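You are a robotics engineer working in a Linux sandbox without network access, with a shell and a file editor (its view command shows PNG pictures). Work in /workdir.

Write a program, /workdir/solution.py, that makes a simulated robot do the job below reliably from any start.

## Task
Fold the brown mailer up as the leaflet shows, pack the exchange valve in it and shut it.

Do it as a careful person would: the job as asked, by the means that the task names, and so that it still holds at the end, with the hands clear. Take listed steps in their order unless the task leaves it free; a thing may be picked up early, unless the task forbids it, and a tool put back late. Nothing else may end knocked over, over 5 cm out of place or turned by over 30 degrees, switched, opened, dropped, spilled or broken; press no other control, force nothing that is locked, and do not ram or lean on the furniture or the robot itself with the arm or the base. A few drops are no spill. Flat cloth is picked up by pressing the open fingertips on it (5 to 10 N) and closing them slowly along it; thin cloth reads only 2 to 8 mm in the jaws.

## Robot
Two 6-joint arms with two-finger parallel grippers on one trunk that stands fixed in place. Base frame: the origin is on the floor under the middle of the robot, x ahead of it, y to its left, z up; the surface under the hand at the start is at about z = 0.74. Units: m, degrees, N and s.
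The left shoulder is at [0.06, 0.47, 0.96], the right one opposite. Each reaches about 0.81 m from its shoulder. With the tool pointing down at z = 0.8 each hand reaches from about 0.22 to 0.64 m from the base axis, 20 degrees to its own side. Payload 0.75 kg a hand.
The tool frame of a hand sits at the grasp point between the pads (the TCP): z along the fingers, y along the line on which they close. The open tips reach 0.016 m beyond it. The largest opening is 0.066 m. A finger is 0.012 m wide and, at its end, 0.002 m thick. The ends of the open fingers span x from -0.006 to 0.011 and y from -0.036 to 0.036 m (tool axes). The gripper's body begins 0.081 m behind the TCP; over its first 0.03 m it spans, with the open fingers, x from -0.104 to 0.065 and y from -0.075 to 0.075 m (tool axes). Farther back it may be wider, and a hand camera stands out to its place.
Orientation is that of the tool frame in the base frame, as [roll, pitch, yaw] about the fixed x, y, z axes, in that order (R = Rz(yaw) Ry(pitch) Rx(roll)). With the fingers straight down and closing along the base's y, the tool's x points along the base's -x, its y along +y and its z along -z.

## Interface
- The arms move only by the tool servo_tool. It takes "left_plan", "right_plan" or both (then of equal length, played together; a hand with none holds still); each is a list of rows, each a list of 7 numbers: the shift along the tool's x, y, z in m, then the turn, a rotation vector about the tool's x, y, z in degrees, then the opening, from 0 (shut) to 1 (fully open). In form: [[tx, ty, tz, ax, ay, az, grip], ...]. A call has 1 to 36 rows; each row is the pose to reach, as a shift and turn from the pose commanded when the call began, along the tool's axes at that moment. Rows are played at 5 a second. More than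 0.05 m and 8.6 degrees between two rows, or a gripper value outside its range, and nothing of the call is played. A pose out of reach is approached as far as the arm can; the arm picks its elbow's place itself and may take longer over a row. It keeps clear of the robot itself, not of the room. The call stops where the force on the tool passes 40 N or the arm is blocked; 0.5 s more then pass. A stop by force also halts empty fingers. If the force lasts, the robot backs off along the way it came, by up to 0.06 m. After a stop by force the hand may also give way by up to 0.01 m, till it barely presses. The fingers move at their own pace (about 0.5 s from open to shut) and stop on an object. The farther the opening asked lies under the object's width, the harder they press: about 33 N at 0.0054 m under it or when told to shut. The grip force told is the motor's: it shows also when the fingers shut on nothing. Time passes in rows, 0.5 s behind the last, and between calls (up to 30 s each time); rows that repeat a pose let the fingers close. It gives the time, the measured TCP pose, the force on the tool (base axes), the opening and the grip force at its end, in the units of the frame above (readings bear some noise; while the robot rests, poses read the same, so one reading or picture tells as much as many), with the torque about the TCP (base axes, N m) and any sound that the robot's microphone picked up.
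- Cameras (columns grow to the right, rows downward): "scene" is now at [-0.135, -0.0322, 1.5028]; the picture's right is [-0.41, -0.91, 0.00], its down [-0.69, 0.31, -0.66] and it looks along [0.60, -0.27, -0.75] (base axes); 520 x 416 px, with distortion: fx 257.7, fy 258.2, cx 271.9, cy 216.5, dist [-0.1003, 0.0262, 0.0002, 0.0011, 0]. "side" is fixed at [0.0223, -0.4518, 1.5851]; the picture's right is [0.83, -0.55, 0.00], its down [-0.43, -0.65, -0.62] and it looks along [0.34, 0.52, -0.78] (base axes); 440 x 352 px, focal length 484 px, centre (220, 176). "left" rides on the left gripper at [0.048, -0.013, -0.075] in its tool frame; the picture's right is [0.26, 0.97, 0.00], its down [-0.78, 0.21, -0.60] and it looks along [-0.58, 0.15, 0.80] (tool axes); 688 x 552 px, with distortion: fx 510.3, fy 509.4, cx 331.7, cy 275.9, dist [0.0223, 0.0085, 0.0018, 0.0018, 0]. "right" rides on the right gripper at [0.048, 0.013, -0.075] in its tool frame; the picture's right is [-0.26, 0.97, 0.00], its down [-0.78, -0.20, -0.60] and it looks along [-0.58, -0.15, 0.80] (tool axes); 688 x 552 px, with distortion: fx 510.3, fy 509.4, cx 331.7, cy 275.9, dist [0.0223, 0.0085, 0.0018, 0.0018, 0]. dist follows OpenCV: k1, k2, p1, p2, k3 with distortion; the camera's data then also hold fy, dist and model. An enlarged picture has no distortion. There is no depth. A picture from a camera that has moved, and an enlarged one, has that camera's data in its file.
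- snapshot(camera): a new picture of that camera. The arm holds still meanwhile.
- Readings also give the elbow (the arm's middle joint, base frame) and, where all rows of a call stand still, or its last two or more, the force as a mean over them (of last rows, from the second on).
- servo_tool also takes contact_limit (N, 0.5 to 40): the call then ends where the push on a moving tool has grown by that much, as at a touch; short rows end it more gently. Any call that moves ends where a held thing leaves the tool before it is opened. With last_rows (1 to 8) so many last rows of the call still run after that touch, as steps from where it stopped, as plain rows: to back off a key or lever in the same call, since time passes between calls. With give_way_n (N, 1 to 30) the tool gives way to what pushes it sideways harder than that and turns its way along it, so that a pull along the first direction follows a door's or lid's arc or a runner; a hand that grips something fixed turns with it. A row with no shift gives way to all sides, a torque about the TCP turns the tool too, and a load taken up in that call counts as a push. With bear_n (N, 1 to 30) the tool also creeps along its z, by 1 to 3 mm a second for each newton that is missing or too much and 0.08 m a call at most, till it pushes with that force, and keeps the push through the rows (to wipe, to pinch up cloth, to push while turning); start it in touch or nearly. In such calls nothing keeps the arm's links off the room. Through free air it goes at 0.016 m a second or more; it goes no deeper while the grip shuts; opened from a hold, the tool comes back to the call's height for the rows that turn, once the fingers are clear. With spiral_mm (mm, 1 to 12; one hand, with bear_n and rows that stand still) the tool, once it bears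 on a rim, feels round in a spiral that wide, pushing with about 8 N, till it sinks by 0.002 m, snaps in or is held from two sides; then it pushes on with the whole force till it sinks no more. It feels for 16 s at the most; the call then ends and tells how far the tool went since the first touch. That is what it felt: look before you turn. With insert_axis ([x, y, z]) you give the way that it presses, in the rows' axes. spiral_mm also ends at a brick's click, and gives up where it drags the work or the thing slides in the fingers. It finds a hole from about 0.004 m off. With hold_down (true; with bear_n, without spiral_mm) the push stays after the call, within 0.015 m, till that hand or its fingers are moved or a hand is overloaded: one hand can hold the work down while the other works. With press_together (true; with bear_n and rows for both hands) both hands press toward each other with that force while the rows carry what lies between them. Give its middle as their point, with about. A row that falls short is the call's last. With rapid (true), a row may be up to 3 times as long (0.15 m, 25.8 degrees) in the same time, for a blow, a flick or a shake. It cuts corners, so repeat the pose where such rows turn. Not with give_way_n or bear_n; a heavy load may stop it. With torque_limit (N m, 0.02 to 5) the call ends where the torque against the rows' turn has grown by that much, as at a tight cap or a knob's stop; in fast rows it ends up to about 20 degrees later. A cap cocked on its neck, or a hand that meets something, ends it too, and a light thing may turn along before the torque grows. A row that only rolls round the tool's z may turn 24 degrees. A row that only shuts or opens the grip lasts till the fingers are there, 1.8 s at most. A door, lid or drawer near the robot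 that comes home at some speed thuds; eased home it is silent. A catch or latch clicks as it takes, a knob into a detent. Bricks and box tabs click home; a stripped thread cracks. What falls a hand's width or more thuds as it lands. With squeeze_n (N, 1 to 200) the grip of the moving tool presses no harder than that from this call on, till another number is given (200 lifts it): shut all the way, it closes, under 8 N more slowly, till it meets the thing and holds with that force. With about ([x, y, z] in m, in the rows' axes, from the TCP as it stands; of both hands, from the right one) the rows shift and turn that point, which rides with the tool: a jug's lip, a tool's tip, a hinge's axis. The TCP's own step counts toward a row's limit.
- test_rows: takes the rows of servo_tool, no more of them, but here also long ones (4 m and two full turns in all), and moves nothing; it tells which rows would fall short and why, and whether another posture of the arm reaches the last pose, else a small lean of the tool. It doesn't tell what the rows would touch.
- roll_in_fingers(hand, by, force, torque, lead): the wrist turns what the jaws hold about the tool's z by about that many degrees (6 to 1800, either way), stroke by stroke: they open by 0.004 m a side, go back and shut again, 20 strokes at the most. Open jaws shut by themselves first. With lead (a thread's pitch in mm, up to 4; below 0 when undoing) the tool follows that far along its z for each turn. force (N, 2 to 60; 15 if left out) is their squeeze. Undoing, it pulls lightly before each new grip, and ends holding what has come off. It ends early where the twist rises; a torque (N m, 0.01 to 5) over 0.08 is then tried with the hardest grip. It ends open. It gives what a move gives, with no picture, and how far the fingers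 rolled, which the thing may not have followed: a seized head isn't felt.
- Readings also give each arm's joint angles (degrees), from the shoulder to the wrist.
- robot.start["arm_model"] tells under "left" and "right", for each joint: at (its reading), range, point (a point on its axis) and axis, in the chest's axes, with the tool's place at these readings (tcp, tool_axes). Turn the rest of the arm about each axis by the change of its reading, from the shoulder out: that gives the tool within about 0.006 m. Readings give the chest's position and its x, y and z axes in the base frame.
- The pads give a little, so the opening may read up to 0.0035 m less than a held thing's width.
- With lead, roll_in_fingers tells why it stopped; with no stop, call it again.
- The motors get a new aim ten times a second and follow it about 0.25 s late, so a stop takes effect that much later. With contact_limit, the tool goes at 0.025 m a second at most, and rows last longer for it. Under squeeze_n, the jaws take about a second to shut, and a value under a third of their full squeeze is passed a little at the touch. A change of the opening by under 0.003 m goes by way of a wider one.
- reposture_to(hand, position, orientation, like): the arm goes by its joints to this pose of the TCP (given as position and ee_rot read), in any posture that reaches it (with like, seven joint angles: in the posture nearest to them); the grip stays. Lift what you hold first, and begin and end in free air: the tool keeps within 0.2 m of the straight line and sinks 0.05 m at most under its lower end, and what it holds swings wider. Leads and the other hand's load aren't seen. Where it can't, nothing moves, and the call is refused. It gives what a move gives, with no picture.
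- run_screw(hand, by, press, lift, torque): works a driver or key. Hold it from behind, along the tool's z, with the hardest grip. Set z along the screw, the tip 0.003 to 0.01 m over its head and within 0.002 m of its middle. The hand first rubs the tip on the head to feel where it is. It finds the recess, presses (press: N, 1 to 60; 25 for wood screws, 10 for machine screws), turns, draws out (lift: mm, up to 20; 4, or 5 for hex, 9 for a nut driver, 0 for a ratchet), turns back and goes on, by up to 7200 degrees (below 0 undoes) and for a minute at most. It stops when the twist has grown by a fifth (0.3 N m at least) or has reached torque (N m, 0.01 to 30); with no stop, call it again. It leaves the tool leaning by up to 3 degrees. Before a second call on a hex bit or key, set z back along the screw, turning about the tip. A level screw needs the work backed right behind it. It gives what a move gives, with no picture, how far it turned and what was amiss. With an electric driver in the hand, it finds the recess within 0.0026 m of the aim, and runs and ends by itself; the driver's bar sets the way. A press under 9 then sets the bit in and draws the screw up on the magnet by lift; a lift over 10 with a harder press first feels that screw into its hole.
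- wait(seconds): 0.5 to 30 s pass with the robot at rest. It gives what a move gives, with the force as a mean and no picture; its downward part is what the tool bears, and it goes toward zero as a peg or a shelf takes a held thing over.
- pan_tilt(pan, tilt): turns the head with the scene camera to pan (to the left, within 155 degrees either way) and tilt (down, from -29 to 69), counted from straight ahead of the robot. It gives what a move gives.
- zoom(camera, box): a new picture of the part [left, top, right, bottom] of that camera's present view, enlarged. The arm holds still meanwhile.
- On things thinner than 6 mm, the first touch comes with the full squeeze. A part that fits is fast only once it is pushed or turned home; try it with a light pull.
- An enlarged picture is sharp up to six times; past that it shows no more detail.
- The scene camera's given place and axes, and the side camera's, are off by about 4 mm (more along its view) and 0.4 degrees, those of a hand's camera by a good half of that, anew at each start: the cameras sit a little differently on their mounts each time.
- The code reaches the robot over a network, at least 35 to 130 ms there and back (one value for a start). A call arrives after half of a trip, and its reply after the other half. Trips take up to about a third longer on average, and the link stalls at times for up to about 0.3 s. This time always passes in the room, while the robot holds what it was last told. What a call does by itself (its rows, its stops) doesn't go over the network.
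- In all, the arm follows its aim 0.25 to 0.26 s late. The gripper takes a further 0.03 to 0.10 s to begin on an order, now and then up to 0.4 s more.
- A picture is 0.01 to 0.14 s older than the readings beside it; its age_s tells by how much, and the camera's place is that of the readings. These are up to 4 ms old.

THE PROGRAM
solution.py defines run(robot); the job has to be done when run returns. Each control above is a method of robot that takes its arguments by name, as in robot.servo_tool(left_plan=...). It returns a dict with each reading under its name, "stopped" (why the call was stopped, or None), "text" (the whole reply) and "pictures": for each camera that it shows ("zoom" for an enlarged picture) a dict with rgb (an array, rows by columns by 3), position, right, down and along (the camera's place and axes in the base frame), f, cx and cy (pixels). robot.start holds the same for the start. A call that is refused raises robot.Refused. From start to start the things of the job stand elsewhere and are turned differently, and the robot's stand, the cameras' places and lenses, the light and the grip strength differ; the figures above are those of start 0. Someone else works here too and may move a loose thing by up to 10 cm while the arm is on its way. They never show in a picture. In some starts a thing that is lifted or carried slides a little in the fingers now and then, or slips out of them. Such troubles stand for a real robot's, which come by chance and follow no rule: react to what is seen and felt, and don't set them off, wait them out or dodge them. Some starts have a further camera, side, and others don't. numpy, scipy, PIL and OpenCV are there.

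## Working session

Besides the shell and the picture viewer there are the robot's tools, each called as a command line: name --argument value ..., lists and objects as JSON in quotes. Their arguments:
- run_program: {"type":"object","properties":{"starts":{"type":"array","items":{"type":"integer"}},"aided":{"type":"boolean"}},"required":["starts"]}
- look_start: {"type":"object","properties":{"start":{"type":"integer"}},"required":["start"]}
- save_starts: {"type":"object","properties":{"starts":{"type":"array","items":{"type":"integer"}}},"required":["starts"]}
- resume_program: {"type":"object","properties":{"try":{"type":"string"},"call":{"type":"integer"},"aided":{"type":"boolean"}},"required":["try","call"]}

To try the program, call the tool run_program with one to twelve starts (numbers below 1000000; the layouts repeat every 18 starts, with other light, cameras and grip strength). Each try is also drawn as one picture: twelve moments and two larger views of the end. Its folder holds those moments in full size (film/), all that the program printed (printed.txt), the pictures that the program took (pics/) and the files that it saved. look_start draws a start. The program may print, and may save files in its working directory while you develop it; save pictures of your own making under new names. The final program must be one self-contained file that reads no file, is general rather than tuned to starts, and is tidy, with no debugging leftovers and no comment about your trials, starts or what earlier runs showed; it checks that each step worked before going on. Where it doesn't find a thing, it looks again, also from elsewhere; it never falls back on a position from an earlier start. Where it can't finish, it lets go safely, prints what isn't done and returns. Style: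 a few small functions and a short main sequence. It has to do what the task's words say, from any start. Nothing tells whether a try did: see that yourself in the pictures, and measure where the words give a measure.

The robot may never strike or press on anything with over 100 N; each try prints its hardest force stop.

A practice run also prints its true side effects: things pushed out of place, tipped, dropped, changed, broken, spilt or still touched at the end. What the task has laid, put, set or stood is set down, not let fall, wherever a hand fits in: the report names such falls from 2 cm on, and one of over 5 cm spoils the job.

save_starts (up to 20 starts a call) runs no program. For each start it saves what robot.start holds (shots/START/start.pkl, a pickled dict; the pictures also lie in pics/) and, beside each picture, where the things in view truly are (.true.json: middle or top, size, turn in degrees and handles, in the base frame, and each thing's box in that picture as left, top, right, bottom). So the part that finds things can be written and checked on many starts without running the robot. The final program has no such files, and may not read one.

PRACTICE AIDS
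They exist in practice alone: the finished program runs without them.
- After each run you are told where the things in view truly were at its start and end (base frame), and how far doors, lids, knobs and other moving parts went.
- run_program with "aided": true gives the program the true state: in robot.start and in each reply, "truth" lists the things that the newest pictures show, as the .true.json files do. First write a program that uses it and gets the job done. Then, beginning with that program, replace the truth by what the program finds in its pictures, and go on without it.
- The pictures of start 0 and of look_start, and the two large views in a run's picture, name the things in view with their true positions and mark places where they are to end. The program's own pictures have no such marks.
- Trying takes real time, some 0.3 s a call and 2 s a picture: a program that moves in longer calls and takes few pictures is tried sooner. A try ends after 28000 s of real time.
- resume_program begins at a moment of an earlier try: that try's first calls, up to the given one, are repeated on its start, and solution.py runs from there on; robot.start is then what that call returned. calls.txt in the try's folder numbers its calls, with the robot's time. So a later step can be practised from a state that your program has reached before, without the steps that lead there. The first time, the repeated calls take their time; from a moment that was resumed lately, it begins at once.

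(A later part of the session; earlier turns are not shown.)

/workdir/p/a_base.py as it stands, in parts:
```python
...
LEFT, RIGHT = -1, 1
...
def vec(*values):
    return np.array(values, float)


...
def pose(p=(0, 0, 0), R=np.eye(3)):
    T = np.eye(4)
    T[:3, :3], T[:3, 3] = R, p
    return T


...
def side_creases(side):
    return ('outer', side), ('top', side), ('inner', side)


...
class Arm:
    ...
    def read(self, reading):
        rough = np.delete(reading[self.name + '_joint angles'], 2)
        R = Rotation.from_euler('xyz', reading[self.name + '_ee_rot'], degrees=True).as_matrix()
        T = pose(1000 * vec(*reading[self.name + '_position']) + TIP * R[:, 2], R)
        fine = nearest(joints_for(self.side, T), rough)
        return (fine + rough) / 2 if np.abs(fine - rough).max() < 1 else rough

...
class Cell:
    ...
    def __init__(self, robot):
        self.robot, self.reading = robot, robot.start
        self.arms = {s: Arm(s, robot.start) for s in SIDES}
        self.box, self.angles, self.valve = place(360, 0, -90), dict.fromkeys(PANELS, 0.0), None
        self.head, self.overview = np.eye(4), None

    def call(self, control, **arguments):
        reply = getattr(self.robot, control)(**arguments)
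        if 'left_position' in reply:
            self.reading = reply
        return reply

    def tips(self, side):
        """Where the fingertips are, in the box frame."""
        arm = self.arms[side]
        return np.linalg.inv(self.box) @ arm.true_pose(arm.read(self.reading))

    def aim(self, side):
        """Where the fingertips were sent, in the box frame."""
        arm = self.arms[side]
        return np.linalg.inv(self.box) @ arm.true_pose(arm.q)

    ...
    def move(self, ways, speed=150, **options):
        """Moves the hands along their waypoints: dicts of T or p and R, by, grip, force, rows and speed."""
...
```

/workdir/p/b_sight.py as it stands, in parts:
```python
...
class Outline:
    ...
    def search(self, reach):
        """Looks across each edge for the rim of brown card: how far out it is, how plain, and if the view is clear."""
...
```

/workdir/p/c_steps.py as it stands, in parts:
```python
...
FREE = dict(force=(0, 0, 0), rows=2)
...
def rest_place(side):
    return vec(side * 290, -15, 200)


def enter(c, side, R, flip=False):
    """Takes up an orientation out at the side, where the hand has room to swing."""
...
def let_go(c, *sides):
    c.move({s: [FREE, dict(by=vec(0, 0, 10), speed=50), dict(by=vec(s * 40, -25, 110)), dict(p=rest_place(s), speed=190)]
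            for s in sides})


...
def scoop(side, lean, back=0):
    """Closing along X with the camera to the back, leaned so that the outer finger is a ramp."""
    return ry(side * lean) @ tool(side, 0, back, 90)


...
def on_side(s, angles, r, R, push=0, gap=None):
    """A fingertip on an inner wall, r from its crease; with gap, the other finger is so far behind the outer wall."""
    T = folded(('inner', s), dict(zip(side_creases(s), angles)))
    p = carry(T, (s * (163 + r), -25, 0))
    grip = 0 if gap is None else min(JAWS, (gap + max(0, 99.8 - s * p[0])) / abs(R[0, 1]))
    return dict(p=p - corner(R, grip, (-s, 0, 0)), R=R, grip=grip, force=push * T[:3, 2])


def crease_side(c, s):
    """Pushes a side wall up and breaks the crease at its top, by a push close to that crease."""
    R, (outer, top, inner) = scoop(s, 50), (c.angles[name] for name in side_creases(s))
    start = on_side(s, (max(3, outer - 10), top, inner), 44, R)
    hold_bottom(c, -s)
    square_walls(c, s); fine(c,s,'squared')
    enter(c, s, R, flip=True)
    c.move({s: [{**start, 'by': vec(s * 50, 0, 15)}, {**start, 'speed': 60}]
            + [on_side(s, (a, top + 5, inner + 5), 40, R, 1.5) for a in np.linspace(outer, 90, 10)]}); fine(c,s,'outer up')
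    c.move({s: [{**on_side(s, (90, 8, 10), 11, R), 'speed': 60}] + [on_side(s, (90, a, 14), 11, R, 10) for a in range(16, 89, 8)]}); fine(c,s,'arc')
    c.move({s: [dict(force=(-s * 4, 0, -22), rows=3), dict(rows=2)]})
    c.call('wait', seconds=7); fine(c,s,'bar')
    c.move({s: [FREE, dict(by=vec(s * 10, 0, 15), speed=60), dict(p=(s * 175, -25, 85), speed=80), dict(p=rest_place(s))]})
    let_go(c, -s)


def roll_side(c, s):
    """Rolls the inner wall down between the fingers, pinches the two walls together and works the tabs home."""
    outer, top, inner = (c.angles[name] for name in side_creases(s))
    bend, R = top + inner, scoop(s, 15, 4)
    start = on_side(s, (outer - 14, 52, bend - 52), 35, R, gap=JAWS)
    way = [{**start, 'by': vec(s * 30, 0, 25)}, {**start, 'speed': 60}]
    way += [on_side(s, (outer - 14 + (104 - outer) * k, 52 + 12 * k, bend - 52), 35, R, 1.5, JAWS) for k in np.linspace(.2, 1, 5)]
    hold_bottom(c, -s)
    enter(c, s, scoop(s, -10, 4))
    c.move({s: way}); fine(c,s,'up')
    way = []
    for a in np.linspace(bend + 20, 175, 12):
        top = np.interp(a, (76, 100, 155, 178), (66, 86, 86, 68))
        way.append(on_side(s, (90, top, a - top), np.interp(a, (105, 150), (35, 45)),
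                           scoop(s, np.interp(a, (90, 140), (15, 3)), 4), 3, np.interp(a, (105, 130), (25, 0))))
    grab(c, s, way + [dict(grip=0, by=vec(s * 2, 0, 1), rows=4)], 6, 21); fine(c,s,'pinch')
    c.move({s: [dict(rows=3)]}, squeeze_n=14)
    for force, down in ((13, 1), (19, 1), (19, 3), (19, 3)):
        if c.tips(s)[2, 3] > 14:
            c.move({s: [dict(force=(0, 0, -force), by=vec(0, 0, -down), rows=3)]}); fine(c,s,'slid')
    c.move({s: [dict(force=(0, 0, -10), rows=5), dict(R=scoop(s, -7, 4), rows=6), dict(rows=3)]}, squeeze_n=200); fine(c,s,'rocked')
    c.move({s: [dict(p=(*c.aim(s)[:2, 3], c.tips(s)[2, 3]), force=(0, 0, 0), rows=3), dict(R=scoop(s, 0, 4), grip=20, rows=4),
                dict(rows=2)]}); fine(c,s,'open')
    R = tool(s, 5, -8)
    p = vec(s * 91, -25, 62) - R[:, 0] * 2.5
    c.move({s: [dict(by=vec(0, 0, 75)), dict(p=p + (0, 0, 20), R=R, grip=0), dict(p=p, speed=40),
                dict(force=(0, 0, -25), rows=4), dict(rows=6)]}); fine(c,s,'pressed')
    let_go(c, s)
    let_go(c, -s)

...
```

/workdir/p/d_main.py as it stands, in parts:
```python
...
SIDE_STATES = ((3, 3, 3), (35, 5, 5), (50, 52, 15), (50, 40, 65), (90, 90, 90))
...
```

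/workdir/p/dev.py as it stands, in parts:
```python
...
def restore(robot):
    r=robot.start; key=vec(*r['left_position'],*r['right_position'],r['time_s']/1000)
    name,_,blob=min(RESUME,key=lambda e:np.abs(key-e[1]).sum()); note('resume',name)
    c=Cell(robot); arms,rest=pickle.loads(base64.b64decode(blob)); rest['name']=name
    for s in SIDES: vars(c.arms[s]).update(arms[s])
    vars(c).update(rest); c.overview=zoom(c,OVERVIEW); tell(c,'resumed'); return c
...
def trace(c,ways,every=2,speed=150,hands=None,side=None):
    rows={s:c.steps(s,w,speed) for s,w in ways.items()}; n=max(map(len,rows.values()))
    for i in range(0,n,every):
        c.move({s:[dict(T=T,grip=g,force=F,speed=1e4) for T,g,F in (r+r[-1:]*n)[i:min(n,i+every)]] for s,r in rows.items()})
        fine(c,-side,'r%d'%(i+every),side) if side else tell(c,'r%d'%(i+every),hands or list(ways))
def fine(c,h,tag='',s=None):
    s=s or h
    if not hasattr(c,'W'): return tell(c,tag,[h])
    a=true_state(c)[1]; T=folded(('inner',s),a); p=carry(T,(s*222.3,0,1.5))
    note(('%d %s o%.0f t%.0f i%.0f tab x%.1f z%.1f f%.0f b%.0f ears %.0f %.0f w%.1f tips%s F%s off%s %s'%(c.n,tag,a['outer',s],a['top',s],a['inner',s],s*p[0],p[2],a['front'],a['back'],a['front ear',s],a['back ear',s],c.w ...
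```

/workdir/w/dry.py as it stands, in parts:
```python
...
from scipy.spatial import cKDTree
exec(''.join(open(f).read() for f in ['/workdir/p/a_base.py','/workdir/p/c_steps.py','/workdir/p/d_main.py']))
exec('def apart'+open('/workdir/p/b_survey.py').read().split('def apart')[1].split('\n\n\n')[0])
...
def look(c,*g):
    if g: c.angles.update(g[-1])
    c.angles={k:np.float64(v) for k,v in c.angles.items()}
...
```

```bash
cd /workdir && for t in squared "outer up" " arc " " bar " " pinch o" " rocked " " open o"; do echo "== $t"; for d in runs/074_*; do grep -h "$t" $d/log.txt | head -3 | sed -E 's/ tips.*off/ off/; s/ w0.[0-9]//; s/ UNSEEN//; s/ tab x[0-9.]+//' | awk -v d=${d##*start} '{$1=""; printf "%s", d":"$0" |"} END{print ""}' | sed -E "s/ (squared|outer up|arc|bar|pinch|rocked|open)//g" | cut -c1-210; done; done
```

```text
== squared
37: o26 t15 i7 z75.1 f89 b87 ears 89 89 off[1.0,1.2,-1.0] |37: o28 t1 i18 z75.6 f91 b87 ears 90 90 off[2.1,0.2,-0.5] |
39: o27 t13 i5 z73.8 f89 b86 ears 88 89 off[-1.6,1.6,-0.5] |39: o29 t2 i17 z77.2 f91 b87 ears 91 91 off[-0.7,1.1,0.1] |
40: o29 t4 i14 z77.0 f90 b87 ears 90 89 off[0.3,0.7,0.1] |40: o28 t2 i18 z77.2 f91 b87 ears 90 90 off[0.5,1.4,0.4] |
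41: o28 t13 i9 z77.4 f89 b86 ears 90 89 off[-0.9,0.5,0.0] |41: o28 t3 i19 z77.1 f91 b86 ears 91 90 off[-0.5,1.2,0.0] |
46: o27 t14 i9 z77.0 f89 b85 ears 90 90 off[-0.5,-0.1,-0.7] |46: o29 t1 i17 z76.4 f91 b86 ears 90 90 off[0.9,0.3,-0.2] |
49: o28 t6 i16 z77.4 f92 b86 ears 89 91 off[-0.3,1.6,-0.9] |49: o28 t1 i20 z77.2 f91 b87 ears 93 91 off[1.0,1.9,0.3] |
51: o26 t4 i18 z74.1 f90 b86 ears 88 90 off[-0.3,0.3,-0.1] |51: o28 t2 i17 z75.6 f91 b86 ears 91 90 off[1.0,0.8,0.2] |
53: o27 t10 i10 z75.8 f90 b84 ears 89 91 off[-0.5,1.2,-0.7] |53: o27 t3 i19 z75.8 f91 b86 ears 90 90 off[-0.4,-0.2,0.0] |
== outer up
37: o88 t25 i12 z114.6 f89 b87 ears 89 89 off[1.0,1.2,-1.0] |37: o89 t6 i26 z117.4 f91 b87 ears 90 90 off[2.1,0.2,-0.3] |
39: o88 t22 i9 z117.6 f89 b86 ears 89 89 off[-1.6,1.6,-0.7] |39: o87 t8 i28 z116.4 f91 b87 ears 91 91 off[-0.7,1.1,0.1] |
40: o90 t9 i21 z117.3 f90 b87 ears 90 90 off[0.3,0.7,0.1] |40: o88 t8 i28 z115.5 f91 b87 ears 90 90 off[1.5,1.4,0.4] |
41: o89 t21 i14 z115.1 f89 b86 ears 90 90 off[-0.9,0.5,0.1] |41: o88 t7 i28 z115.8 f91 b86 ears 91 90 off[-0.5,1.2,0.2] |
46: o90 t22 i13 z113.9 f89 b85 ears 90 90 off[-0.5,-0.1,-0.8] |46: o89 t6 i25 z117.4 f91 b86 ears 90 90 off[0.9,0.3,0.0] |
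49: o90 t11 i24 z114.3 f92 b86 ears 90 91 off[-0.3,1.6,-0.9] |49: o89 t6 i29 z115.2 f91 b87 ears 93 91 off[1.0,1.9,0.2] |
51: o90 t9 i26 z114.8 f90 b86 ears 90 90 off[-0.3,0.3,-0.4] |51: o87 t8 i27 z116.5 f91 b86 ears 91 90 off[1.0,0.8,-0.2] |
53: o90 t18 i16 z115.5 f90 b84 ears 90 91 off[-0.5,1.2,-0.7] |53: o89 t7 i26 z116.3 f91 b86 ears 90 90 off[0.6,-0.2,0.1] |
==  arc 
37: o90 t98 i12 z38.7 f89 b87 ears 90 94 off[1.0,1.2,-1.0] |37: o90 t93 i19 z36.4 f91 b87 ears 90 90 off[2.1,0.2,-0.3] |
39: o90 t98 i12 z37.7 f89 b86 ears 90 92 off[-1.6,1.6,-0.5] |39: o89 t98 i18 z33.8 f91 b87 ears 91 91 off[-0.7,1.1,0.1] |
40: o90 t99 i14 z34.9 f90 b87 ears 90 90 off[0.3,0.7,0.1] |40: o88 t91 i24 z37.1 f91 b87 ears 90 90 off[1.5,1.4,0.4] |
41: o90 t99 i12 z37.4 f89 b86 ears 90 90 off[-0.9,0.5,0.1] |41: o90 t96 i21 z32.2 f91 b86 ears 91 90 off[0.5,1.3,0.2] |
46: o90 t93 i16 z39.4 f89 b85 ears 92 91 off[-0.5,-0.1,-0.8] |46: o90 t96 i18 z34.5 f91 b86 ears 90 90 off[0.9,0.3,0.0] |
49: o90 t98 i16 z35.1 f91 b86 ears 90 92 off[-0.3,1.6,-0.9] |49: o90 t54 i66 z33.3 f91 b87 ears 93 92 off[1.0,1.9,0.2] |
51: o90 t98 i19 z31.3 f90 b86 ears 90 90 off[-0.3,0.3,-0.4] |51: o89 t95 i18 z36.6 f91 b86 ears 91 90 off[0.9,1.8,-0.2] |
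53: o90 t89 i20 z39.3 f90 b84 ears 91 91 off[-0.5,1.2,-0.7] |53: o90 t93 i20 z36.5 f91 b86 ears 90 90 off[0.6,-0.2,0.1] |
==  bar 
37: o91 t99 i11 z37.4 f89 b87 ears 93 93 off[0.9,2.2,-1.3] |37: o90 t99 i19 z30.5 f91 b87 ears 90 90 off[2.1,0.2,-0.4] |
39: o90 t99 i11 z37.1 f89 b87 ears 91 90 off[-1.6,1.6,-0.7] |39: o90 t98 i18 z32.0 f91 b87 ears 91 94 off[-0.7,1.1,0.1] |
40: o90 t99 i14 z34.4 f90 b87 ears 90 90 off[0.3,0.7,-0.2] |40: o89 t98 i21 z31.2 f91 b87 ears 90 92 off[1.5,2.4,0.4] |
41: o90 t99 i12 z37.0 f89 b86 ears 90 90 off[-0.9,0.5,-0.2] |41: o90 t99 i20 z29.3 f91 b86 ears 91 90 off[-0.5,1.2,0.2] |
46: o90 t99 i12 z37.0 f89 b86 ears 92 90 off[-0.5,-0.1,-0.8] |46: o90 t99 i18 z31.8 f91 b86 ears 91 91 off[0.9,0.3,0.0] |
49: o91 t99 i16 z33.3 f91 b87 ears 92 92 off[-0.4,2.6,-0.9] |49: o89 t98 i43 z13.9 f91 b87 ears 90 89 off[1.0,1.9,0.2] |
51: o90 t99 i19 z30.5 f90 b86 ears 90 90 off[-0.3,0.3,-0.4] |51: o91 t99 i18 z31.8 f91 b87 ears 92 93 off[0.9,1.8,0.1] |
53: o90 t99 i12 z36.7 f90 b86 ears 91 90 off[-0.5,1.2,-0.7] |53: o91 t99 i19 z30.3 f91 b86 ears 91 92 off[0.5,0.8,0.1] |
==  pinch o
37: off[0.2,-0.4,-0.3] Lw=36 |l err[2,-1,1] F[-1,-3,2] w1.9 |r err[-2,1,0] F[4,-2,17] |37: o90 t72 i108 z2.3 f88 b87 ears 90 90 w8.5 off[0.7,-0.6,-0.4] |37: o90 t68 i112 z2.8 f91 b86 ears 90 90 w8.4 off[2.4,1.4
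39: off[-0.9,0.5,-0.1] Lw=36 |l err[3,-2,1] F[0,-3,2] w1.8 |r err[0,-1,0] F[7,-4,20] |39: o89 t83 i84 z3.1 f89 b87 ears 90 89 w17.5 off[-0.7,0.6,-0.3] |39: o90 t70 i110 z2.5 f91 b87 ears 90 90 w8.6 off[0.2,1.9,
40: off[0.3,0.3,0.1] |l err[2,0,2] F[0,-3,2] w1.9 |r err[2,0,0] F[6,-2,20] |40: o89 t80 i88 z3.0 f90 b87 ears 90 89 w16.7 off[-1.0,1.1,-0.2] |40: o89 t82 i86 z2.9 f91 b87 ears 90 89 w17.4 off[0.8,1.5,0.1] |
41: off[-0.6,0.8,0.2] Lw=36 |l err[1,-1,1] F[-1,-4,2] w1.5 |r err[0,-1,0] F[4,-3,19] |41: o90 t73 i107 z2.3 f88 b87 ears 90 90 w8.4 off[-0.7,0.7,-0.3] |41: o90 t70 i110 z2.5 f91 b86 ears 90 90 w8.4 off[0.8,2.0,
46: off[0.1,0.2,-0.2] back=2 |l err[3,0,2] F[1,-2,1] w1.8 |r err[-1,1,1] F[5,-3,18] |46: o89 t73 i99 z2.9 f89 b86 ears 90 90 w13.7 off[-0.4,0.0,0.0] |46: o90 t70 i110 z2.5 f91 b86 ears 90 90 w8.7 off[0.6,0.1,-0
49: off[-1.0,0.5,-0.1] Lw=36 |l err[2,-1,1] F[-1,-3,3] w2.1 |r err[0,0,-1] F[4,-2,19] |49: o90 t70 i107 z2.8 f91 b87 ears 90 90 w10.7 off[-1.0,0.4,0.2] |49: o90 t58 i122 z3.8 f91 b91 ears 90 90 w8.3 off[1.0,1.6
51: off[0.3,0.3,0.1] |l err[2,0,1] F[0,-3,1] w1.9 |r err[-1,0,0] F[7,-3,20] |51: o90 t76 i105 z2.0 f89 b86 ears 90 90 w8.6 off[-1.6,0.2,-0.3] |51: o90 t70 i110 z2.5 f91 b87 ears 90 90 w8.9 off[0.2,2.3,0.1] |
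53: off[-1.3,-0.0,0.2] Lw=36 |l err[2,0,1] F[0,-1,1] w2.3 |r err[0,-1,0] F[4,-4,20] |53: o90 t71 i109 z2.5 f90 b86 ears 90 90 w8.3 off[-1.1,-0.6,0.1] |53: o90 t70 i110 z2.6 f91 b86 ears 90 90 w8.3 off[0.1,-0.3,
==  rocked 
37: o90 t83 i97 z1.0 f88 b87 ears 90 90 w9.0 off[0.7,-0.6,-0.4] |37: o90 t84 i97 z1.0 f91 b86 ears 90 90 w9.5 off[3.4,1.5,-0.4] |
39: o90 t84 i97 z1.0 f88 b87 ears 90 90 w9.1 off[-1.7,0.4,-0.1] |39: o90 t81 i99 z1.3 f91 b87 ears 90 90 w9.4 off[0.2,1.9,-0.2] |
40: o90 t81 i100 z1.3 f90 b87 ears 90 90 w9.1 off[-1.0,1.1,-0.2] |40: o90 t84 i96 z0.9 f91 b87 ears 90 90 w9.2 off[0.8,1.5,0.1] |
41: o90 t84 i97 z1.0 f88 b87 ears 90 90 w9.1 off[-1.7,0.7,-0.0] |41: o90 t82 i98 z1.1 f91 b86 ears 90 90 w9.3 off[0.8,2.0,0.3] |
46: o90 t82 i98 z1.1 f89 b86 ears 90 90 w9.3 off[-0.4,0.0,0.0] |46: o90 t81 i99 z1.2 f91 b86 ears 90 90 w9.1 off[0.6,0.1,-0.0] |
49: o90 t80 i100 z1.4 f91 b87 ears 90 90 w9.2 off[-1.0,0.4,-0.0] |49: o90 t69 i111 z2.6 f91 b91 ears 90 90 w9.2 off[1.0,1.6,0.4] |49: o90 t65 i115 z3.1 f91 b91 ears 90 90 w9.5 off[1.5,0.8,-0.2] |
51: o90 t83 i98 z1.1 f89 b86 ears 90 90 w9.1 off[-1.6,0.2,-0.0] |51: o90 t81 i99 z1.3 f91 b87 ears 90 90 w9.2 off[0.2,2.3,0.1] |
53: o90 t83 i97 z1.1 f90 b86 ears 90 90 w9.1 off[-1.1,-0.6,0.1] |53: o90 t82 i99 z1.2 f91 b86 ears 90 90 w9.3 off[0.1,-0.3,-0.0] |
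==  open o
37: o90 t83 i96 z1.1 f88 b87 ears 90 90 w20.3 off[0.7,-0.6,-0.6] |37: o90 t84 i96 z1.1 f91 b86 ears 90 90 w20.0 off[3.4,1.5,-0.4] |
39: o90 t84 i96 z1.1 f88 b87 ears 90 90 w20.1 off[-1.7,0.4,-0.1] |39: o90 t81 i98 z1.4 f91 b87 ears 90 90 w19.4 off[0.2,1.9,0.1] |
40: o90 t81 i98 z1.4 f90 b87 ears 90 90 w19.6 off[-1.0,1.1,-0.2] |40: o90 t84 i95 z1.0 f91 b87 ears 90 90 w20.2 off[0.8,1.5,0.1] |
41: o90 t85 i94 z1.0 f88 b87 ears 90 90 w20.3 off[-1.7,0.7,-0.0] |41: o90 t82 i97 z1.2 f91 b86 ears 90 90 w20.5 off[0.8,2.0,0.3] |
46: o90 t83 i97 z1.2 f89 b86 ears 90 90 w19.5 off[-0.4,0.0,0.0] |46: o90 t82 i98 z1.3 f91 b86 ears 90 90 w19.4 off[0.6,0.1,-0.0] |
49: o90 t80 i99 z1.4 f91 b87 ears 90 90 w20.3 off[-1.0,0.4,-0.0] |49: o90 t57 i114 z4.8 f91 b91 ears 90 90 w19.8 off[1.0,1.6,0.4] |49: o90 t55 i115 z5.2 f91 b91 ears 90 90 w19.8 off[1.5,0.8,-0.2] |
51: o90 t83 i96 z1.2 f89 b86 ears 90 90 w20.4 off[-1.6,0.2,-0.0] |51: o90 t81 i98 z1.4 f91 b87 ears 90 90 w20.4 off[1.2,2.3,0.1] |
53: o90 t83 i96 z1.2 f90 b86 ears 90 90 w20.1 off[-1.1,-0.6,0.1] |53: o90 t82 i98 z1.3 f91 b86 ears 90 90 w20.5 off[0.1,-0.3,-0.0] |
```

```bash
cd /workdir && grep -h -E "VISION|stop:|short|!!|calibrated" runs/074_*/log.txt | cut -c1-150 | sort | uniq -c | sort -rn | head -40; for t in " pried " " held off.*back" " both " " 100 off" " ready " " r8 " " r16 " " r20 " " in off" " let off" " pressed off"; do echo "== $t"; for d in runs/074_*; do grep -h "$t" $d/log.txt | head -1 | sed -E 's/ \|.*//' | awk -v d=${d##*start} '{$1="";$2=""; printf "%s", d":"$0" |"}' | cut -c1-90 | tr -d '\n'; done; echo; done
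```

```text
      7 !! ALL DONE
      3 !! set the valve aside: a hand has lost its hold
      1 calibrated 1 q1.00 off[-0.8, 0.2, 0.3, 2.0, 0.9, -0.7] shift[-4.3, 2.0, 2.5]
      1 calibrated 1 q0.99 off[0.6, -0.1, -0.1, -2.2, 0.8, -0.5] shift[-0.2, 3.2, -1.2]
      1 calibrated 1 q0.99 off[0.1, -0.2, -0.1, -1.0, 0.3, -0.6] shift[-0.9, 2.4, -1.0]
      1 calibrated 1 q0.99 off[-0.9, -0.3, 0.2, 4.0, -0.4, -1.4] shift[-3.6, -1.4, 0.4]
      1 calibrated 1 q0.99 off[-0.2, 0.1, 0.7, 0.9, -0.1, -3.4] shift[-2.7, 3.5, 2.5]
      1 calibrated 1 q0.98 off[1.6, -0.1, 0.1, -5.5, 0.2, -2.0] shift[4.6, 3.1, -1.4]
      1 calibrated 1 q0.97 off[-0.2, 0.1, 0.1, -0.3, -0.3, 2.1] shift[-9.4, 4.4, 0.7]
      1 calibrated 1 q0.95 off[0.4, 0.4, 0.2, -2.7, -0.2, -0.1] shift[-10.8, -0.5, 2.9]
      1 calibrated -1 q1.00 off[1.1, 0.4, 0.5, -3.2, 2.0, -1.6] shift[3.8, -0.4, 3.2]
      1 calibrated -1 q1.00 off[0.9, 0.1, 0.2, -2.6, 0.1, -0.9] shift[-7.1, 1.2, 2.1]
      1 calibrated -1 q1.00 off[0.2, 0.2, -0.1, 1.1, -0.6, 0.5] shift[-4.6, 0.6, 2.4]
      1 calibrated -1 q1.00 off[0.0, -0.4, -0.1, 0.4, -1.8, -1.6] shift[-11.7, 4.8, -1.2]
      1 calibrated -1 q1.00 off[-1.0, 0.4, -0.0, 2.7, 0.9, -2.3] shift[-3.5, 5.6, 2.9]
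      1 calibrated -1 q1.00 off[-0.9, -0.3, -0.0, 3.8, -1.6, 3.2] shift[-0.8, 3.4, 1.4]
      1 calibrated -1 q0.99 off[2.4, 0.7, -0.3, -6.0, -3.7, -1.4] shift[-6.2, -1.4, 3.6]
      1 calibrated -1 q0.99 off[-0.3, 0.4, -0.4, 1.4, 1.1, -0.9] shift[1.4, 3.3, 1.9]
      1 !! set the valve aside: the right hand has missed its grip
      1 !! Not finished: could not roll the right side into its slots
      1    [70 stop: stopped in row 8 (right hand): the held thing left the tool; the commanded pose is now the measured one]
      1    [58 stop: stopped in row 9 (right hand): the held thing left the tool; the commanded pose is now the measured one]
      1    [58 stop: stopped in row 15 (right hand): the held thing left the tool; the commanded pose is now the measured one]
==  pried 
37:  off[-0.1,-0.7,-0.5] Lw=7 |39:  off[-1.7,1.1,0.0] Lw=7 |40:  off[-2.1,2.1,-0.2] Lw=7 |41:  off[-0.9,0.4,-0.0] Lw=5 |46:  off[-0.8,0.8,-0.3] |49:  off[-3.1,2.2,-0.4] Lw=6 |51:  off[-1.3,0.4,0.2] Lw=4 |53:  off[-1.8,0.6,0.3] |
==  held off.*back
37:  off[2.6,-11.9,-4.4] back=156 lid=-5 Lbe=-58 Rbe=-58 |39:  off[-1.3,-8.6,-3.3] back=157 lid=-6 Lbe=-61 Lw=-17 Rbe=-61 |40:  off[2.2,-12.9,-3.9] back=155 lid=-3 Lbe=-55 Lw=-16 Rbe=-55 |41:  off[1.0,-11.8,-4.1] back=155 lid=-3 Lbe=-53 Rbe=-53 |46:  off[0.6,-13.1,-5.6] back=154 lid=-3 Lbe=-52 Rbe=-52 |49:  off[2.3,-9.5,-5.2] back=158 lid=-6 Lbe=-63 Lw=-16 Rbe=-63 |51:  off[2.7,-11.0,-4.8] back=156 lid=-4 Lbe=-58 Lw=-16 Rbe=-58 |53:  off[1.2,-11.6,-5.6] back=154 lid=-2 Lbe=-53 Lw=-15 Rbe=-53 |
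==  both 
37:  off[0.9,6.8,-0.4] tilt14 front=16 back=73 Lbe=-11 |39:  off[-0.7,8.4,0.4] tilt16 front=14 back=73 Lbe=-8 |40:  off[-3.5,6.5,0.4] tilt15 front=15 back=71 Lbe=-9 |41:  off[-0.4,8.4,0.8] tilt15 front=16 back=72 Lbe=-10 |46:  off[1.0,6.6,0.5] tilt16 front=14 back=72 Lbe=-10 |49:  off[-1.7,11.4,0.6] tilt14 front=15 back=74 Lbe=-11 |51:  off[0.8,8.7,1.4] tilt14 front=15 back=71 Lbe=-14 |53:  off[-1.1,6.5,0.3] tilt16 front=15 back=71 Lbe=-11 |
==  100 off
37:  off[1.5,-0.2,0.2] flap=99 |39:  off[-0.8,0.2,0.6] lid=-1 flap=100 |40:  off[0.7,2.5,0.6] back=86 lid=0 flap=99 |41:  off[0.6,1.3,0.2] flap=99 |46:  off[0.1,-0.4,0.0] flap=100 |51:  off[0.7,2.2,-0.3] lid=1 flap=99 |53:  off[0.2,-0.3,0.2] lid=4 flap=98 |
==  ready 
37:  off[1.4,-0.7,-0.6] |39:  off[-1.4,0.2,0.2] |40:  off[0.6,2.4,-0.2] |41:  off[0.4,2.0,0.3] |46:  off[0.4,-0.2,-0.6] |51:  off[0.0,1.7,0.5] |53:  off[0.4,0.1,-0.3] |
==  r8 
37:  off[1.4,-0.7,-0.6] back=91 lid=26 flap=88 |39:  off[-1.4,0.2,0.2] lid=28 flap=93 |40:  off[0.6,2.4,-0.2] lid=29 flap=91 |41:  off[0.4,2.0,0.3] lid=29 flap=90 |46:  off[0.4,-0.2,-0.6] back=91 lid=30 flap=91 |51:  off[0.0,1.7,0.5] lid=30 flap=89 |53:  off[0.4,0.1,-0.3] back=91 lid=30 flap=91 |
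==  r16 
37:  off[2.3,0.3,-0.6] lid=57 flap=100 |39:  off[-0.4,1.2,0.2] lid=57 flap=106 |40:  off[0.6,2.4,-0.2] lid=58 flap=107 |41:  off[0.4,2.0,0.3] lid=58 flap=104 |46:  off[1.4,2.8,-0.6] lid=60 flap=100 |51:  off[0.0,2.7,-0.5] lid=61 flap=102 |53:  off[0.3,3.1,-0.3] lid=61 flap=102 |
==  r20 
37:  off[2.3,0.3,-0.6] lid=59 flap=105 |
==  in off
37:  off[2.3,1.3,-0.6] lid=69 |39:  off[-0.4,1.2,0.2] lid=69 flap=108 |40:  off[0.6,2.4,-0.2] lid=69 |41:  off[0.4,2.0,0.3] lid=69 flap=106 |46:  off[1.4,2.8,-0.6] lid=69 flap=105 |51:  off[0.0,2.7,-0.5] lid=69 flap=106 |53:  off[0.3,4.1,-0.3] lid=69 flap=106 |
==  let off
37:  off[2.3,0.3,-0.6] lid=76 flap=101 |39:  off[-1.4,1.2,0.2] front=89 lid=74 flap=101 |40:  off[0.5,1.4,-0.2] front=87 lid=75 flap=99 |41:  off[0.4,2.0,0.3] lid=76 flap=101 |46:  off[1.4,2.8,-0.6] lid=76 flap=102 |51:  off[0.0,2.7,-0.5] lid=76 flap=101 |53:  off[0.3,3.1,-0.3] lid=75 flap=102 |
==  pressed off
37:  off[2.3,0.3,-0.6] front=89 lid=91 flap=89 |39:  off[-1.4,1.2,0.2] lid=91 flap=89 |40:  off[0.5,1.4,-0.2] lid=91 flap=88 |41:  off[0.4,2.0,0.3] front=89 lid=91 flap=89 |46:  off[1.4,1.8,-0.6] front=89 lid=91 flap=89 |51:  off[0.0,1.7,-0.5] front=89 lid=91 flap=89 |53:  off[0.3,3.1,-0.3] front=89 lid=91 flap=89 |
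```

```bash
cd /workdir && cut -c1-170 runs/074_start51/log.txt | grep -v -E " (slid|open|squared|arc|bar|outer up|held|up|F6|F8|F12|155|105) " | head -120
```

```text
start [288.7, 93.0, -108.6] true [295.0, 89.0, -108.8]
28 LOOK [295,89,-109] q1.00 {} off[0.1,-0.0,-0.0] 
calibrated -1 q1.00 off[0.0, -0.4, -0.1, 0.4, -1.8, -1.6] shift[-11.7, 4.8, -1.2]
51 LOOK [295,89,-109] q1.00 {} off[-0.1,0.0,-0.2] 
calibrated 1 q0.99 off[-0.2, 0.1, 0.7, 0.9, -0.1, -3.4] shift[-2.7, 3.5, 2.5]
   [55 servo_tool exchange valve moved [0.386, -0.307, 0.763]>[0.377, -0.244, 0.763] yaw 79.0 tilt 0]
   [56 servo_tool exchange valve moved [0.377, -0.244, 0.763]>[0.373, -0.21, 0.763] yaw 79.0 tilt 0]
!! set the valve aside: the right hand has missed its grip
62 LOOK [295,89,-109] q1.00 {} off[-0.0,0.1,-0.0] 
69 grip off[-0.0,0.1,-0.0]  |r err[-1,0,-1] F[-1,-1,7] w34.7
   [70 servo_tool exchange valve moved [0.375, -0.21, 0.763]>[0.508, -0.253, 0.763] yaw 84.0 tilt 0]
!! set the valve aside: a hand has lost its hold
74 LOOK [295,89,-109] q1.00 {} off[-0.0,0.1,-0.0] 
81 grip off[-0.0,0.1,-0.0]  |r err[1,0,0] F[1,0,4] w35.1
   [82 servo_tool exchange valve moved [0.51, -0.253, 0.763]>[0.58, -0.296, 0.763] yaw 90.0 tilt 0]
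82 set off[-0.0,0.1,-0.2]  |r err[4,0,-1] F[1,-1,5] w35.1
85 LOOK [295,89,-109] q1.00 {} off[-0.0,0.1,-0.0] 
done: set the valve aside
   [90 servo_tool brown mailer moved [0.295, 0.088, 0.741]>[0.309, 0.01, 0.742] yaw -93.0 tilt 0]
92 LOOK [309,10,-93] q1.00 {} off[0.0,-0.3,0.1] 
98 LOOK [311,1,-91] q1.00 {} off[0.7,-0.6,-0.0] 
103 push off[-0.3,0.4,0.2]  |l err[1,1,0] F[-12,-4,5] w41.6 |r err[-1,1,-1] F[9,-4,19] w0.0
104 pried off[-1.3,0.4,0.2] Lw=4 |l err[30,-21,2] F[-1,-2,-2] w40.5 |r err[-1,1,0] F[9,0,16] w0.0
107 LOOK [313,4,-91] q1.00 {} off[-0.2,0.3,-0.1] 
112 push off[-0.2,0.3,0.2]  |l err[2,-1,0] F[-15,-8,8] w41.6 |r err[-1,1,-1] F[9,-3,18] w0.0
113 pried off[-1.2,0.3,0.2] Lw=70 |l err[23,-15,4] F[-3,-3,-1] w40.8 |r err[-1,1,-1] F[9,-2,16] w0.0
116 LOOK [314,5,-91] q1.00 {} off[0.3,0.3,0.1] Lw=35
done: lift a wing
120 pinch off[0.3,0.3,0.1]  |l err[2,0,1] F[0,-3,1] w1.9 |r err[-1,0,0] F[7,-3,20] w0.0
121 80 off[-1.7,1.3,1.2] back=78 lid=4 Lw=1 |l err[-1,2,0] F[2,5,-5] w2.0 |r err[-2,1,0] F[4,-2,18] w0.0
   [122 servo_tool brown mailer moved [0.315, 0.007, 0.741]>[0.405, 0.005, 0.741] yaw -94.0 tilt 0]
125 over off[1.7,-11.0,-4.8] back=139 lid=14 Lbe=-5 Lw=-12 |l err[1,5,7] F[-2,0,10] w2.0
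127 touch off[1.7,-10.0,-5.0] back=144 lid=10 Lbe=-16 Rbe=-16 |l err[1,3,4] F[-1,-2,8] w2.1 |r err[1,-1,-3] F[1,0,3] w0.0
134 off off[-4.3,-10.0,-7.5] back~87 lid~0 Lbe=-30 Lw=4 Rbe=-30 |l err[-1,1,1] F[0,4,-2] w39.9
135 LOOK [416,0,-98] q0.99 {} off[-0.0,-0.5,0.0] 
done: fold the back wall up
   [138 servo_tool brown mailer moved [0.416, -0.001, 0.742]>[0.427, -0.003, 0.768] yaw -96.0 tilt 20]
138 tipped off[1.5,10.8,1.7] tilt20 back=77 lid=-2 Lbe=-18 |l err[-1,2,6] F[-1,-6,3] w1.7
140 both off[0.8,8.7,1.4] tilt14 front=15 back=71 Lbe=-14 |l err[-2,2,3] F[-1,-2,3] w1.7 |r err[1,1,1] F[2,0,3] w2.6
   [141 servo_tool brown mailer moved [0.425, -0.002, 0.759]>[0.419, 0.001, 0.742] yaw -96.0 tilt 0]
146 LOOK [418,-1,-98] q0.98 {front~-45 Lw+4} off[-0.2,-0.4,0.1] front~106 back~90 lid~0 Lbe=-20 Rbe=-20
done: lift the front wall
151 over off[-0.5,1.6,0.1] front=141 Lfe=-6 Rfe=-7 |l err[3,-7,8] F[-13,-14,16] w25.2 |r err[0,3,-1] F[5,-3,19] w0.0
156 LOOK [421,-1,-98] q1.00 {Lw+4} off[0.4,0.7,0.1] front~89 Lfe=-16 Rfe=-16
done: fold the front wall up
162 LOOK [424,-1,-92] q1.00 {Lw+4} off[0.6,0.6,-0.0] 
166 back off[-0.4,0.5,-0.0] back=85 Lbe=152 |l err[-1,2,0] F[-3,-3,1] w0.5
170 front off[-0.4,0.5,-0.0] front=75 Lfe=149 Lbe=90 |l err[0,-2,1] F[0,4,-2] w0.5
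174 LOOK [425,1,-92] q0.98 {Lfe-5 Lw+4} off[-0.3,0.5,0.2] Lfe=89
done: fold the left ears in
178 back off[0.7,0.5,-0.0] Rbe=153 |r err[3,2,1] F[3,-3,3] w0.0
182 front off[0.7,0.5,-0.0] front=77 Rfe=153 Rbe=91 |r err[0,-1,0] F[0,1,2] w0.0
186 LOOK [425,-1,-92] q0.98 {Lfe-5 Lbe-4 Lw+4 Rfe-4} off[0.3,-0.6,0.1] Rfe=91
done: fold the right ears in
191 push off[-0.7,0.3,0.1]  |l err[0,-1,0] F[-13,-3,6] w41.1 |r err[0,0,-1] F[11,-3,21] w0.0
192 lifted o0 t1 i15 tab x219.9 z18.4 f76 b81 ears 88 90 w40.1 tips[-112,-7,111] F[-2,-3,1] off[1.2,2.4,-1.4] 
195 LOOK [428,-2,-94] q0.99 {Lfe-4 Lbe+12 Lt+5 Li-6 Lw+4 Rfe-4} off[0.3,-0.0,0.1] Li=15
200 push off[-0.7,-0.1,0.1] Lt=3 |l err[19,-10,2] F[-1,-3,2] w40.3 |r err[-2,0,-1] F[9,-3,21] w0.0
201 lifted o57 t11 i30 tab x124.3 z115.2 f76 b81 ears 88 90 w40.3 tips[-115,-6,112] F[-4,-3,2] off[-1.7,-0.2,0.1] 
204 LOOK [428,0,-94] q0.98 {Lfe-4 Lt+12 Li-13 Lw+4 Rfe-4} off[-0.2,-0.7,0.1] Lo=26 Li=18
217 LOOK [429,1,-94] q0.98 {Lt-36 Li+40 Rfe-4} off[-0.6,0.2,-0.2] front~90 back~86 Lo=52 Lt=58
222 pinch o90 t76 i105 tab x92.2 z2.0 f89 b86 ears 90 90 w8.6 tips[-96,-30,22] F[4,3,1] off[-1.6,0.2,-0.3] 
   [224 heard: click, click]
226 rocked o90 t83 i98 tab x92.3 z1.1 f89 b86 ears 90 90 w9.1 tips[-97,-31,11] F[-4,-3,5] off[-1.6,0.2,-0.0] 
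228 pressed o90 t89 i90 tab x91.0 z0.4 f89 b86 ears 90 90 w0.5 tips[-89,-24,63] F[2,2,30] off[-1.6,0.2,-0.0] 
231 LOOK [430,3,-94] q0.93 {Lbe+11 Lt+18 Li-4 Rfe-4 Rw+4} off[-0.4,0.1,-0.2] Lo=90 Lt=89 Li=90
done: roll the left side into its slots
236 push off[0.5,1.2,0.0]  |l err[-1,1,0] F[-11,-4,21] w0.7 |r err[-1,2,1] F[11,-3,7] w40.1
237 lifted o0 t-0 i0 tab x222.3 z1.4 f89 b86 ears 91 90 w39.8 tips[112,-7,110] F[2,-2,1] off[-0.5,2.1,0.8] UNSEEN
240 LOOK [432,3,-93] q0.95 {Lbe+12 Lt+17 Li-5 Rt+5 Ri-6 Rw+4} off[0.1,0.4,0.2] Ri=15
245 push off[1.0,1.4,-0.1]  |l err[0,2,0] F[-8,-2,20] w0.8 |r err[-16,-11,1] F[0,-2,1] w39.6
246 lifted o60 t8 i27 tab x124.2 z117.0 f89 b86 ears 91 90 w39.7 tips[115,-5,111] F[3,-3,1] off[2.0,1.5,0.0] 
249 LOOK [433,1,-93] q0.96 {Lbe+11 Lt+17 Li-5 Rt+4 Ri-7} off[-0.0,0.7,0.2] Ro=28 Rt=2 Ri=17
262 LOOK [434,-1,-93] q0.95 {front~+4 Lbe+11 Lt+17 Li-5 Rbe+10 Rt-42 Ri+42} off[0.3,1.3,0.1] front~91 lid~1 Ro=52 Rt=58
267 pinch o90 t70 i110 tab x92.2 z2.5 f91 b87 ears 90 90 w8.9 tips[95,-31,22] F[-6,2,0] off[0.2,2.3,0.1] 
   [270 heard: click, click]
273 rocked o90 t81 i99 tab x92.2 z1.3 f91 b87 ears 90 90 w9.2 tips[96,-30,11] F[7,-5,15] off[0.2,2.3,0.1] 
275 pressed o90 t86 i94 tab x92.1 z0.8 f91 b87 ears 90 90 w0.0 tips[89,-25,61] F[0,0,28] off[1.2,2.3,0.1] 
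278 LOOK [435,-2,-93] q0.96 {front~+4 Lbe+11 Lt+17 Li-5 Rt+11 Ri-4} off[-0.2,1.1,-0.0] Rfe=90 Ro=90 Rt=86 Ri=93
done: roll the right side into its slots
   [282 servo_tool brown mailer moved [0.436, -0.003, 0.741]>[0.413, -0.001, 0.741] yaw -91.0 tilt 0]
284 LOOK [413,-2,-91] q0.95 {front~+4 Lbe+11 Lt+16 Li-5 Rt+12} off[0.6,1.0,-0.2] 
290 grip off[0.6,1.0,-0.2]  |r err[1,-1,-1] F[1,-3,3] w35.0
   [292 servo_tool exchange valve moved [0.578, -0.296, 0.774]>[0.385, -0.278, 0.779] yaw 90.0 tilt 0]
293 LOOK [413,-2,-91] q0.95 {front+4 Lbe+11 Lt+15 Li-6 Rt+12} off[0.6,1.1,-0.2] 
   [294 servo_tool exchange valve moved [0.384, -0.278, 0.779]>[0.417, 0.0, 0.766] yaw 89.0 tilt 0]
294 set off[0.6,1.1,-0.2]  |r err[0,0,0] F[2,-3,2] w35.0
296 LOOK [413,-2,-91] q0.93 {front~+5 Lbe+11 Lt+15 Li-6 Rt+12} off[0.7,1.2,-0.1] 
valve in box [-1, 9, 180]
done: pack the valve
301 100 off[0.7,2.2,-0.3] lid=1 flap=99 |r err[0,0,0] F[5,-3,8] w1.8
313 LOOK [410,-3,-89] q0.96 {front~+6 Lbe+11 Lt+15 Li-6 Rt+13} off[0.6,2.0,-0.0] Lw=92
done: fold the tuck flap and the left wing
319 LOOK [410,-4,-89] q0.96 {front~+6 flap-4 Lbe+11 Lt+14 Li-6 Rt+13} off[1.0,2.0,0.0] 
332 LOOK [408,-4,-89] q0.95 {front~+6 Lbe+11 Lt+14 Li-6 Rt+13 Rw-4} off[0.0,1.7,0.1] Rw=92
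done: fold the tuck flap and the right wing
336 ready off[0.0,1.7,0.5]  |l err[2,-1,9] F[5,3,1] w47.9 |r err[-3,-1,1] F[2,-3,1] w0.0
337 r4 off[0.0,1.7,0.5] back=90 lid=13 flap=84 |l err[0,1,1] F[5,4,3] w47.6 |r err[-3,-1,1] F[2,-4,2] w0.0
338 r8 off[0.0,1.7,0.5] lid=30 flap=89 |l err[-1,2,2] F[4,2,3] w47.6 |r err[-1,0,2] F[-3,6,-2] w0.0
339 r12 off[0.0,1.7,0.5] lid=50 flap=94 |l err[0,0,-1] F[0,-2,5] w47.8 |r err[1,0,0] F[-3,6,-2] w0.0
340 r16 off[0.0,2.7,-0.5] lid=61 flap=102 |l err[1,-6,-5] F[-1,-2,3] w40.4 |r err[1,-1,3] F[1,-1,-2] w0.0
341 in off[0.0,2.7,-0.5] lid=69 flap=106 |l err[3,-2,2] F[-1,-3,7] w39.8 |r err[0,-1,4] F[2,-2,-1] w0.0
342 let off[0.0,2.7,-0.5] lid=76 flap=101 |l err[1,3,0] F[-2,0,2] w47.5 |r err[-1,-1,4] F[1,-2,0] w0.0
343 pressed off[0.0,1.7,-0.5] front=89 lid=91 flap=89 |l err[-2,-1,-1] F[-7,-3,9] w33.2 |r err[-1,0,5] F[-1,2,-1] w0.0
347 LOOK [408,-4,-90] q0.93 {front~+5 flap~-6 Lbe+12 Lt+15 Li-6 Rt+13 Rw-4} off[-0.0,2.1,-0.0] 
done: shut the lid
349 LOOK [408,-4,-90] q0.93 {front~+5 flap~-7 Lbe+12 Lt+14 Li-6 Rt+13 Rw-4} off[-0.0,2.0,-0.0] 
!! ALL DONE
```

```bash
cd /workdir && python - <<'P'
s=open('p/a_base.py').read()
s=s.replace("""        self.head, self.overview = np.eye(4), None
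""","""        self.head, self.overview, self.clicked = np.eye(4), None, False
""")
s=s.replace("""            self.reading = reply
        return reply
""","""            self.reading = reply
        self.clicked |= bool(re.search(r'heard:.*click', reply.get('text', '')))
        return reply
""")
open('p/a_base.py','w').write(s)
s=open('p/c_steps.py').read()
a=s.index("    c.move({s: [{**on_side(s, (90, 8, 10), 11, R), 'speed': 60}]"); b=s.index("    c.call('wait', seconds=7); fine(c,s,'bar')")
s=s[:a]+"""    arc = [on_side(s, (90, a, 14), 11, R, 10) for a in range(16, 73, 8)]
    for point in arc:
        point['force'][0] = -s * max(4, abs(point['force'][0]))
    c.move({s: [{**on_side(s, (90, 8, 10), 11, R), 'speed': 60}] + arc}); fine(c,s,'arc')
    c.move({s: [dict(by=vec(-s * 3, 0, -4), force=(-s * 5, 0, -12), rows=3), dict(force=(-s * 6, 0, -22), rows=3), dict(rows=2)]})
"""+s[b:]
a=s.index("    c.move({s: [dict(rows=3)]}, squeeze_n=14)"); b=s.index("    c.move({s: [dict(p=(*c.aim(s)[:2, 3], c.tips(s)[2, 3]), force=(0, 0, 0), rows=3), dict(R=scoop(s, 0, 4)")
s=s[:a]+"""    work_tabs_in(c, s)
"""+s[b:]
s=s.replace('''def roll_side(c, s):''','''def work_tabs_in(c, s):
    """Slides the pinch down the walls, then rocks it so that the inner wall goes down, until the tabs click."""
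    c.clicked = False
    c.move({s: [dict(rows=3)]}, squeeze_n=14)
    for force, down in ((13, 1), (19, 1), (19, 3), (19, 3)):
        if c.tips(s)[2, 3] > 20:
            c.move({s: [dict(force=(0, 0, -force), by=vec(0, 0, -down), rows=3)]}); fine(c,s,'slid')
    for again in (False, True, True, True):
        if again:
            c.move({s: [dict(rows=3), dict(R=scoop(s, 7, 4), force=(0, 0, -13), rows=6)]}, squeeze_n=12); fine(c,s,'back')
        c.move({s: [dict(force=(0, 0, -10), rows=5), dict(R=scoop(s, -7, 4), rows=6), dict(rows=3)]}, squeeze_n=200); fine(c,s,'rocked')
        if c.clicked:
            return


def roll_side(c, s):''')
open('p/c_steps.py','w').write(s)
P
cat > p/e9.py <<'P'


def crease(c,s,old,dx=0,dz=0):
    keepbox=c.box; c.box=c.box@pose((dx,0,dz))
    R, (outer, top, inner) = scoop(s, 50), (c.angles[name] for name in side_creases(s))
    start = on_side(s, (max(3, outer - 10), top, inner), 44, R)
    enter(c, s, R, flip=True)
    c.move({s: [{**start, 'by': vec(s * 50, 0, 15)}, {**start, 'speed': 60}]
            + [on_side(s, (a, top + 5, inner + 5), 40, R, 1.5) for a in np.linspace(outer, 90, 10)]}); fine(c,s,'outer up')
    if old:
        c.move({s: [{**on_side(s, (90, 8, 10), 11, R), 'speed': 60}] + [on_side(s, (90, a, 14), 11, R, 10) for a in range(16, 89, 8)]}); fine(c,s,'arc')
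        c.move({s: [dict(force=(-s * 4, 0, -22), rows=3), dict(rows=2)]})
    else:
        arc = [on_side(s, (90, a, 14), 11, R, 10) for a in range(16, 73, 8)]
        for point in arc:
            point['force'][0] = -s * max(4, abs(point['force'][0]))
        trace(c,{s: [{**on_side(s, (90, 8, 10), 11, R), 'speed': 60}] + arc+[dict(by=vec(-s * 3, 0, -4), force=(-s * 5, 0, -12), rows=3), dict(force=(-s * 6, 0, -22), rows=3), dict(rows=2)]},3,side=-s) if 0 else 0
        c.move({s: [{**on_side(s, (90, 8, 10), 11, R), 'speed': 60}] + arc}); fine(c,s,'arc')
        c.move({s: [dict(by=vec(-s * 3, 0, -4), force=(-s * 5, 0, -12), rows=3)]}); fine(c,s,'drag')
        c.move({s: [dict(force=(-s * 6, 0, -22), rows=3), dict(rows=2)]})
    c.call('wait', seconds=7); fine(c,s,'bar')
    c.move({s: [FREE, dict(by=vec(s * 10, 0, 15), speed=60), dict(p=(s * 175, -25, 85), speed=80), dict(p=rest_place(s))]})
    c.box=keepbox
    let_go(c, -s)
def run(robot):
    c=restore(robot); s=RIGHT
    crease(c,s,*VAR)
    look(c,*(dict(zip(side_creases(s), state)) for state in SIDE_STATES))
    if ROLL: roll_side(c,s); look(c,*(dict(zip(side_creases(s), state)) for state in SIDE_STATES))
P
cp p/e9.py p/e10.py; echo "VAR=(True,); ROLL=True" >> p/e10.py; ./mk p/e10.py 074_start49 237
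```

```text
(no output)
```

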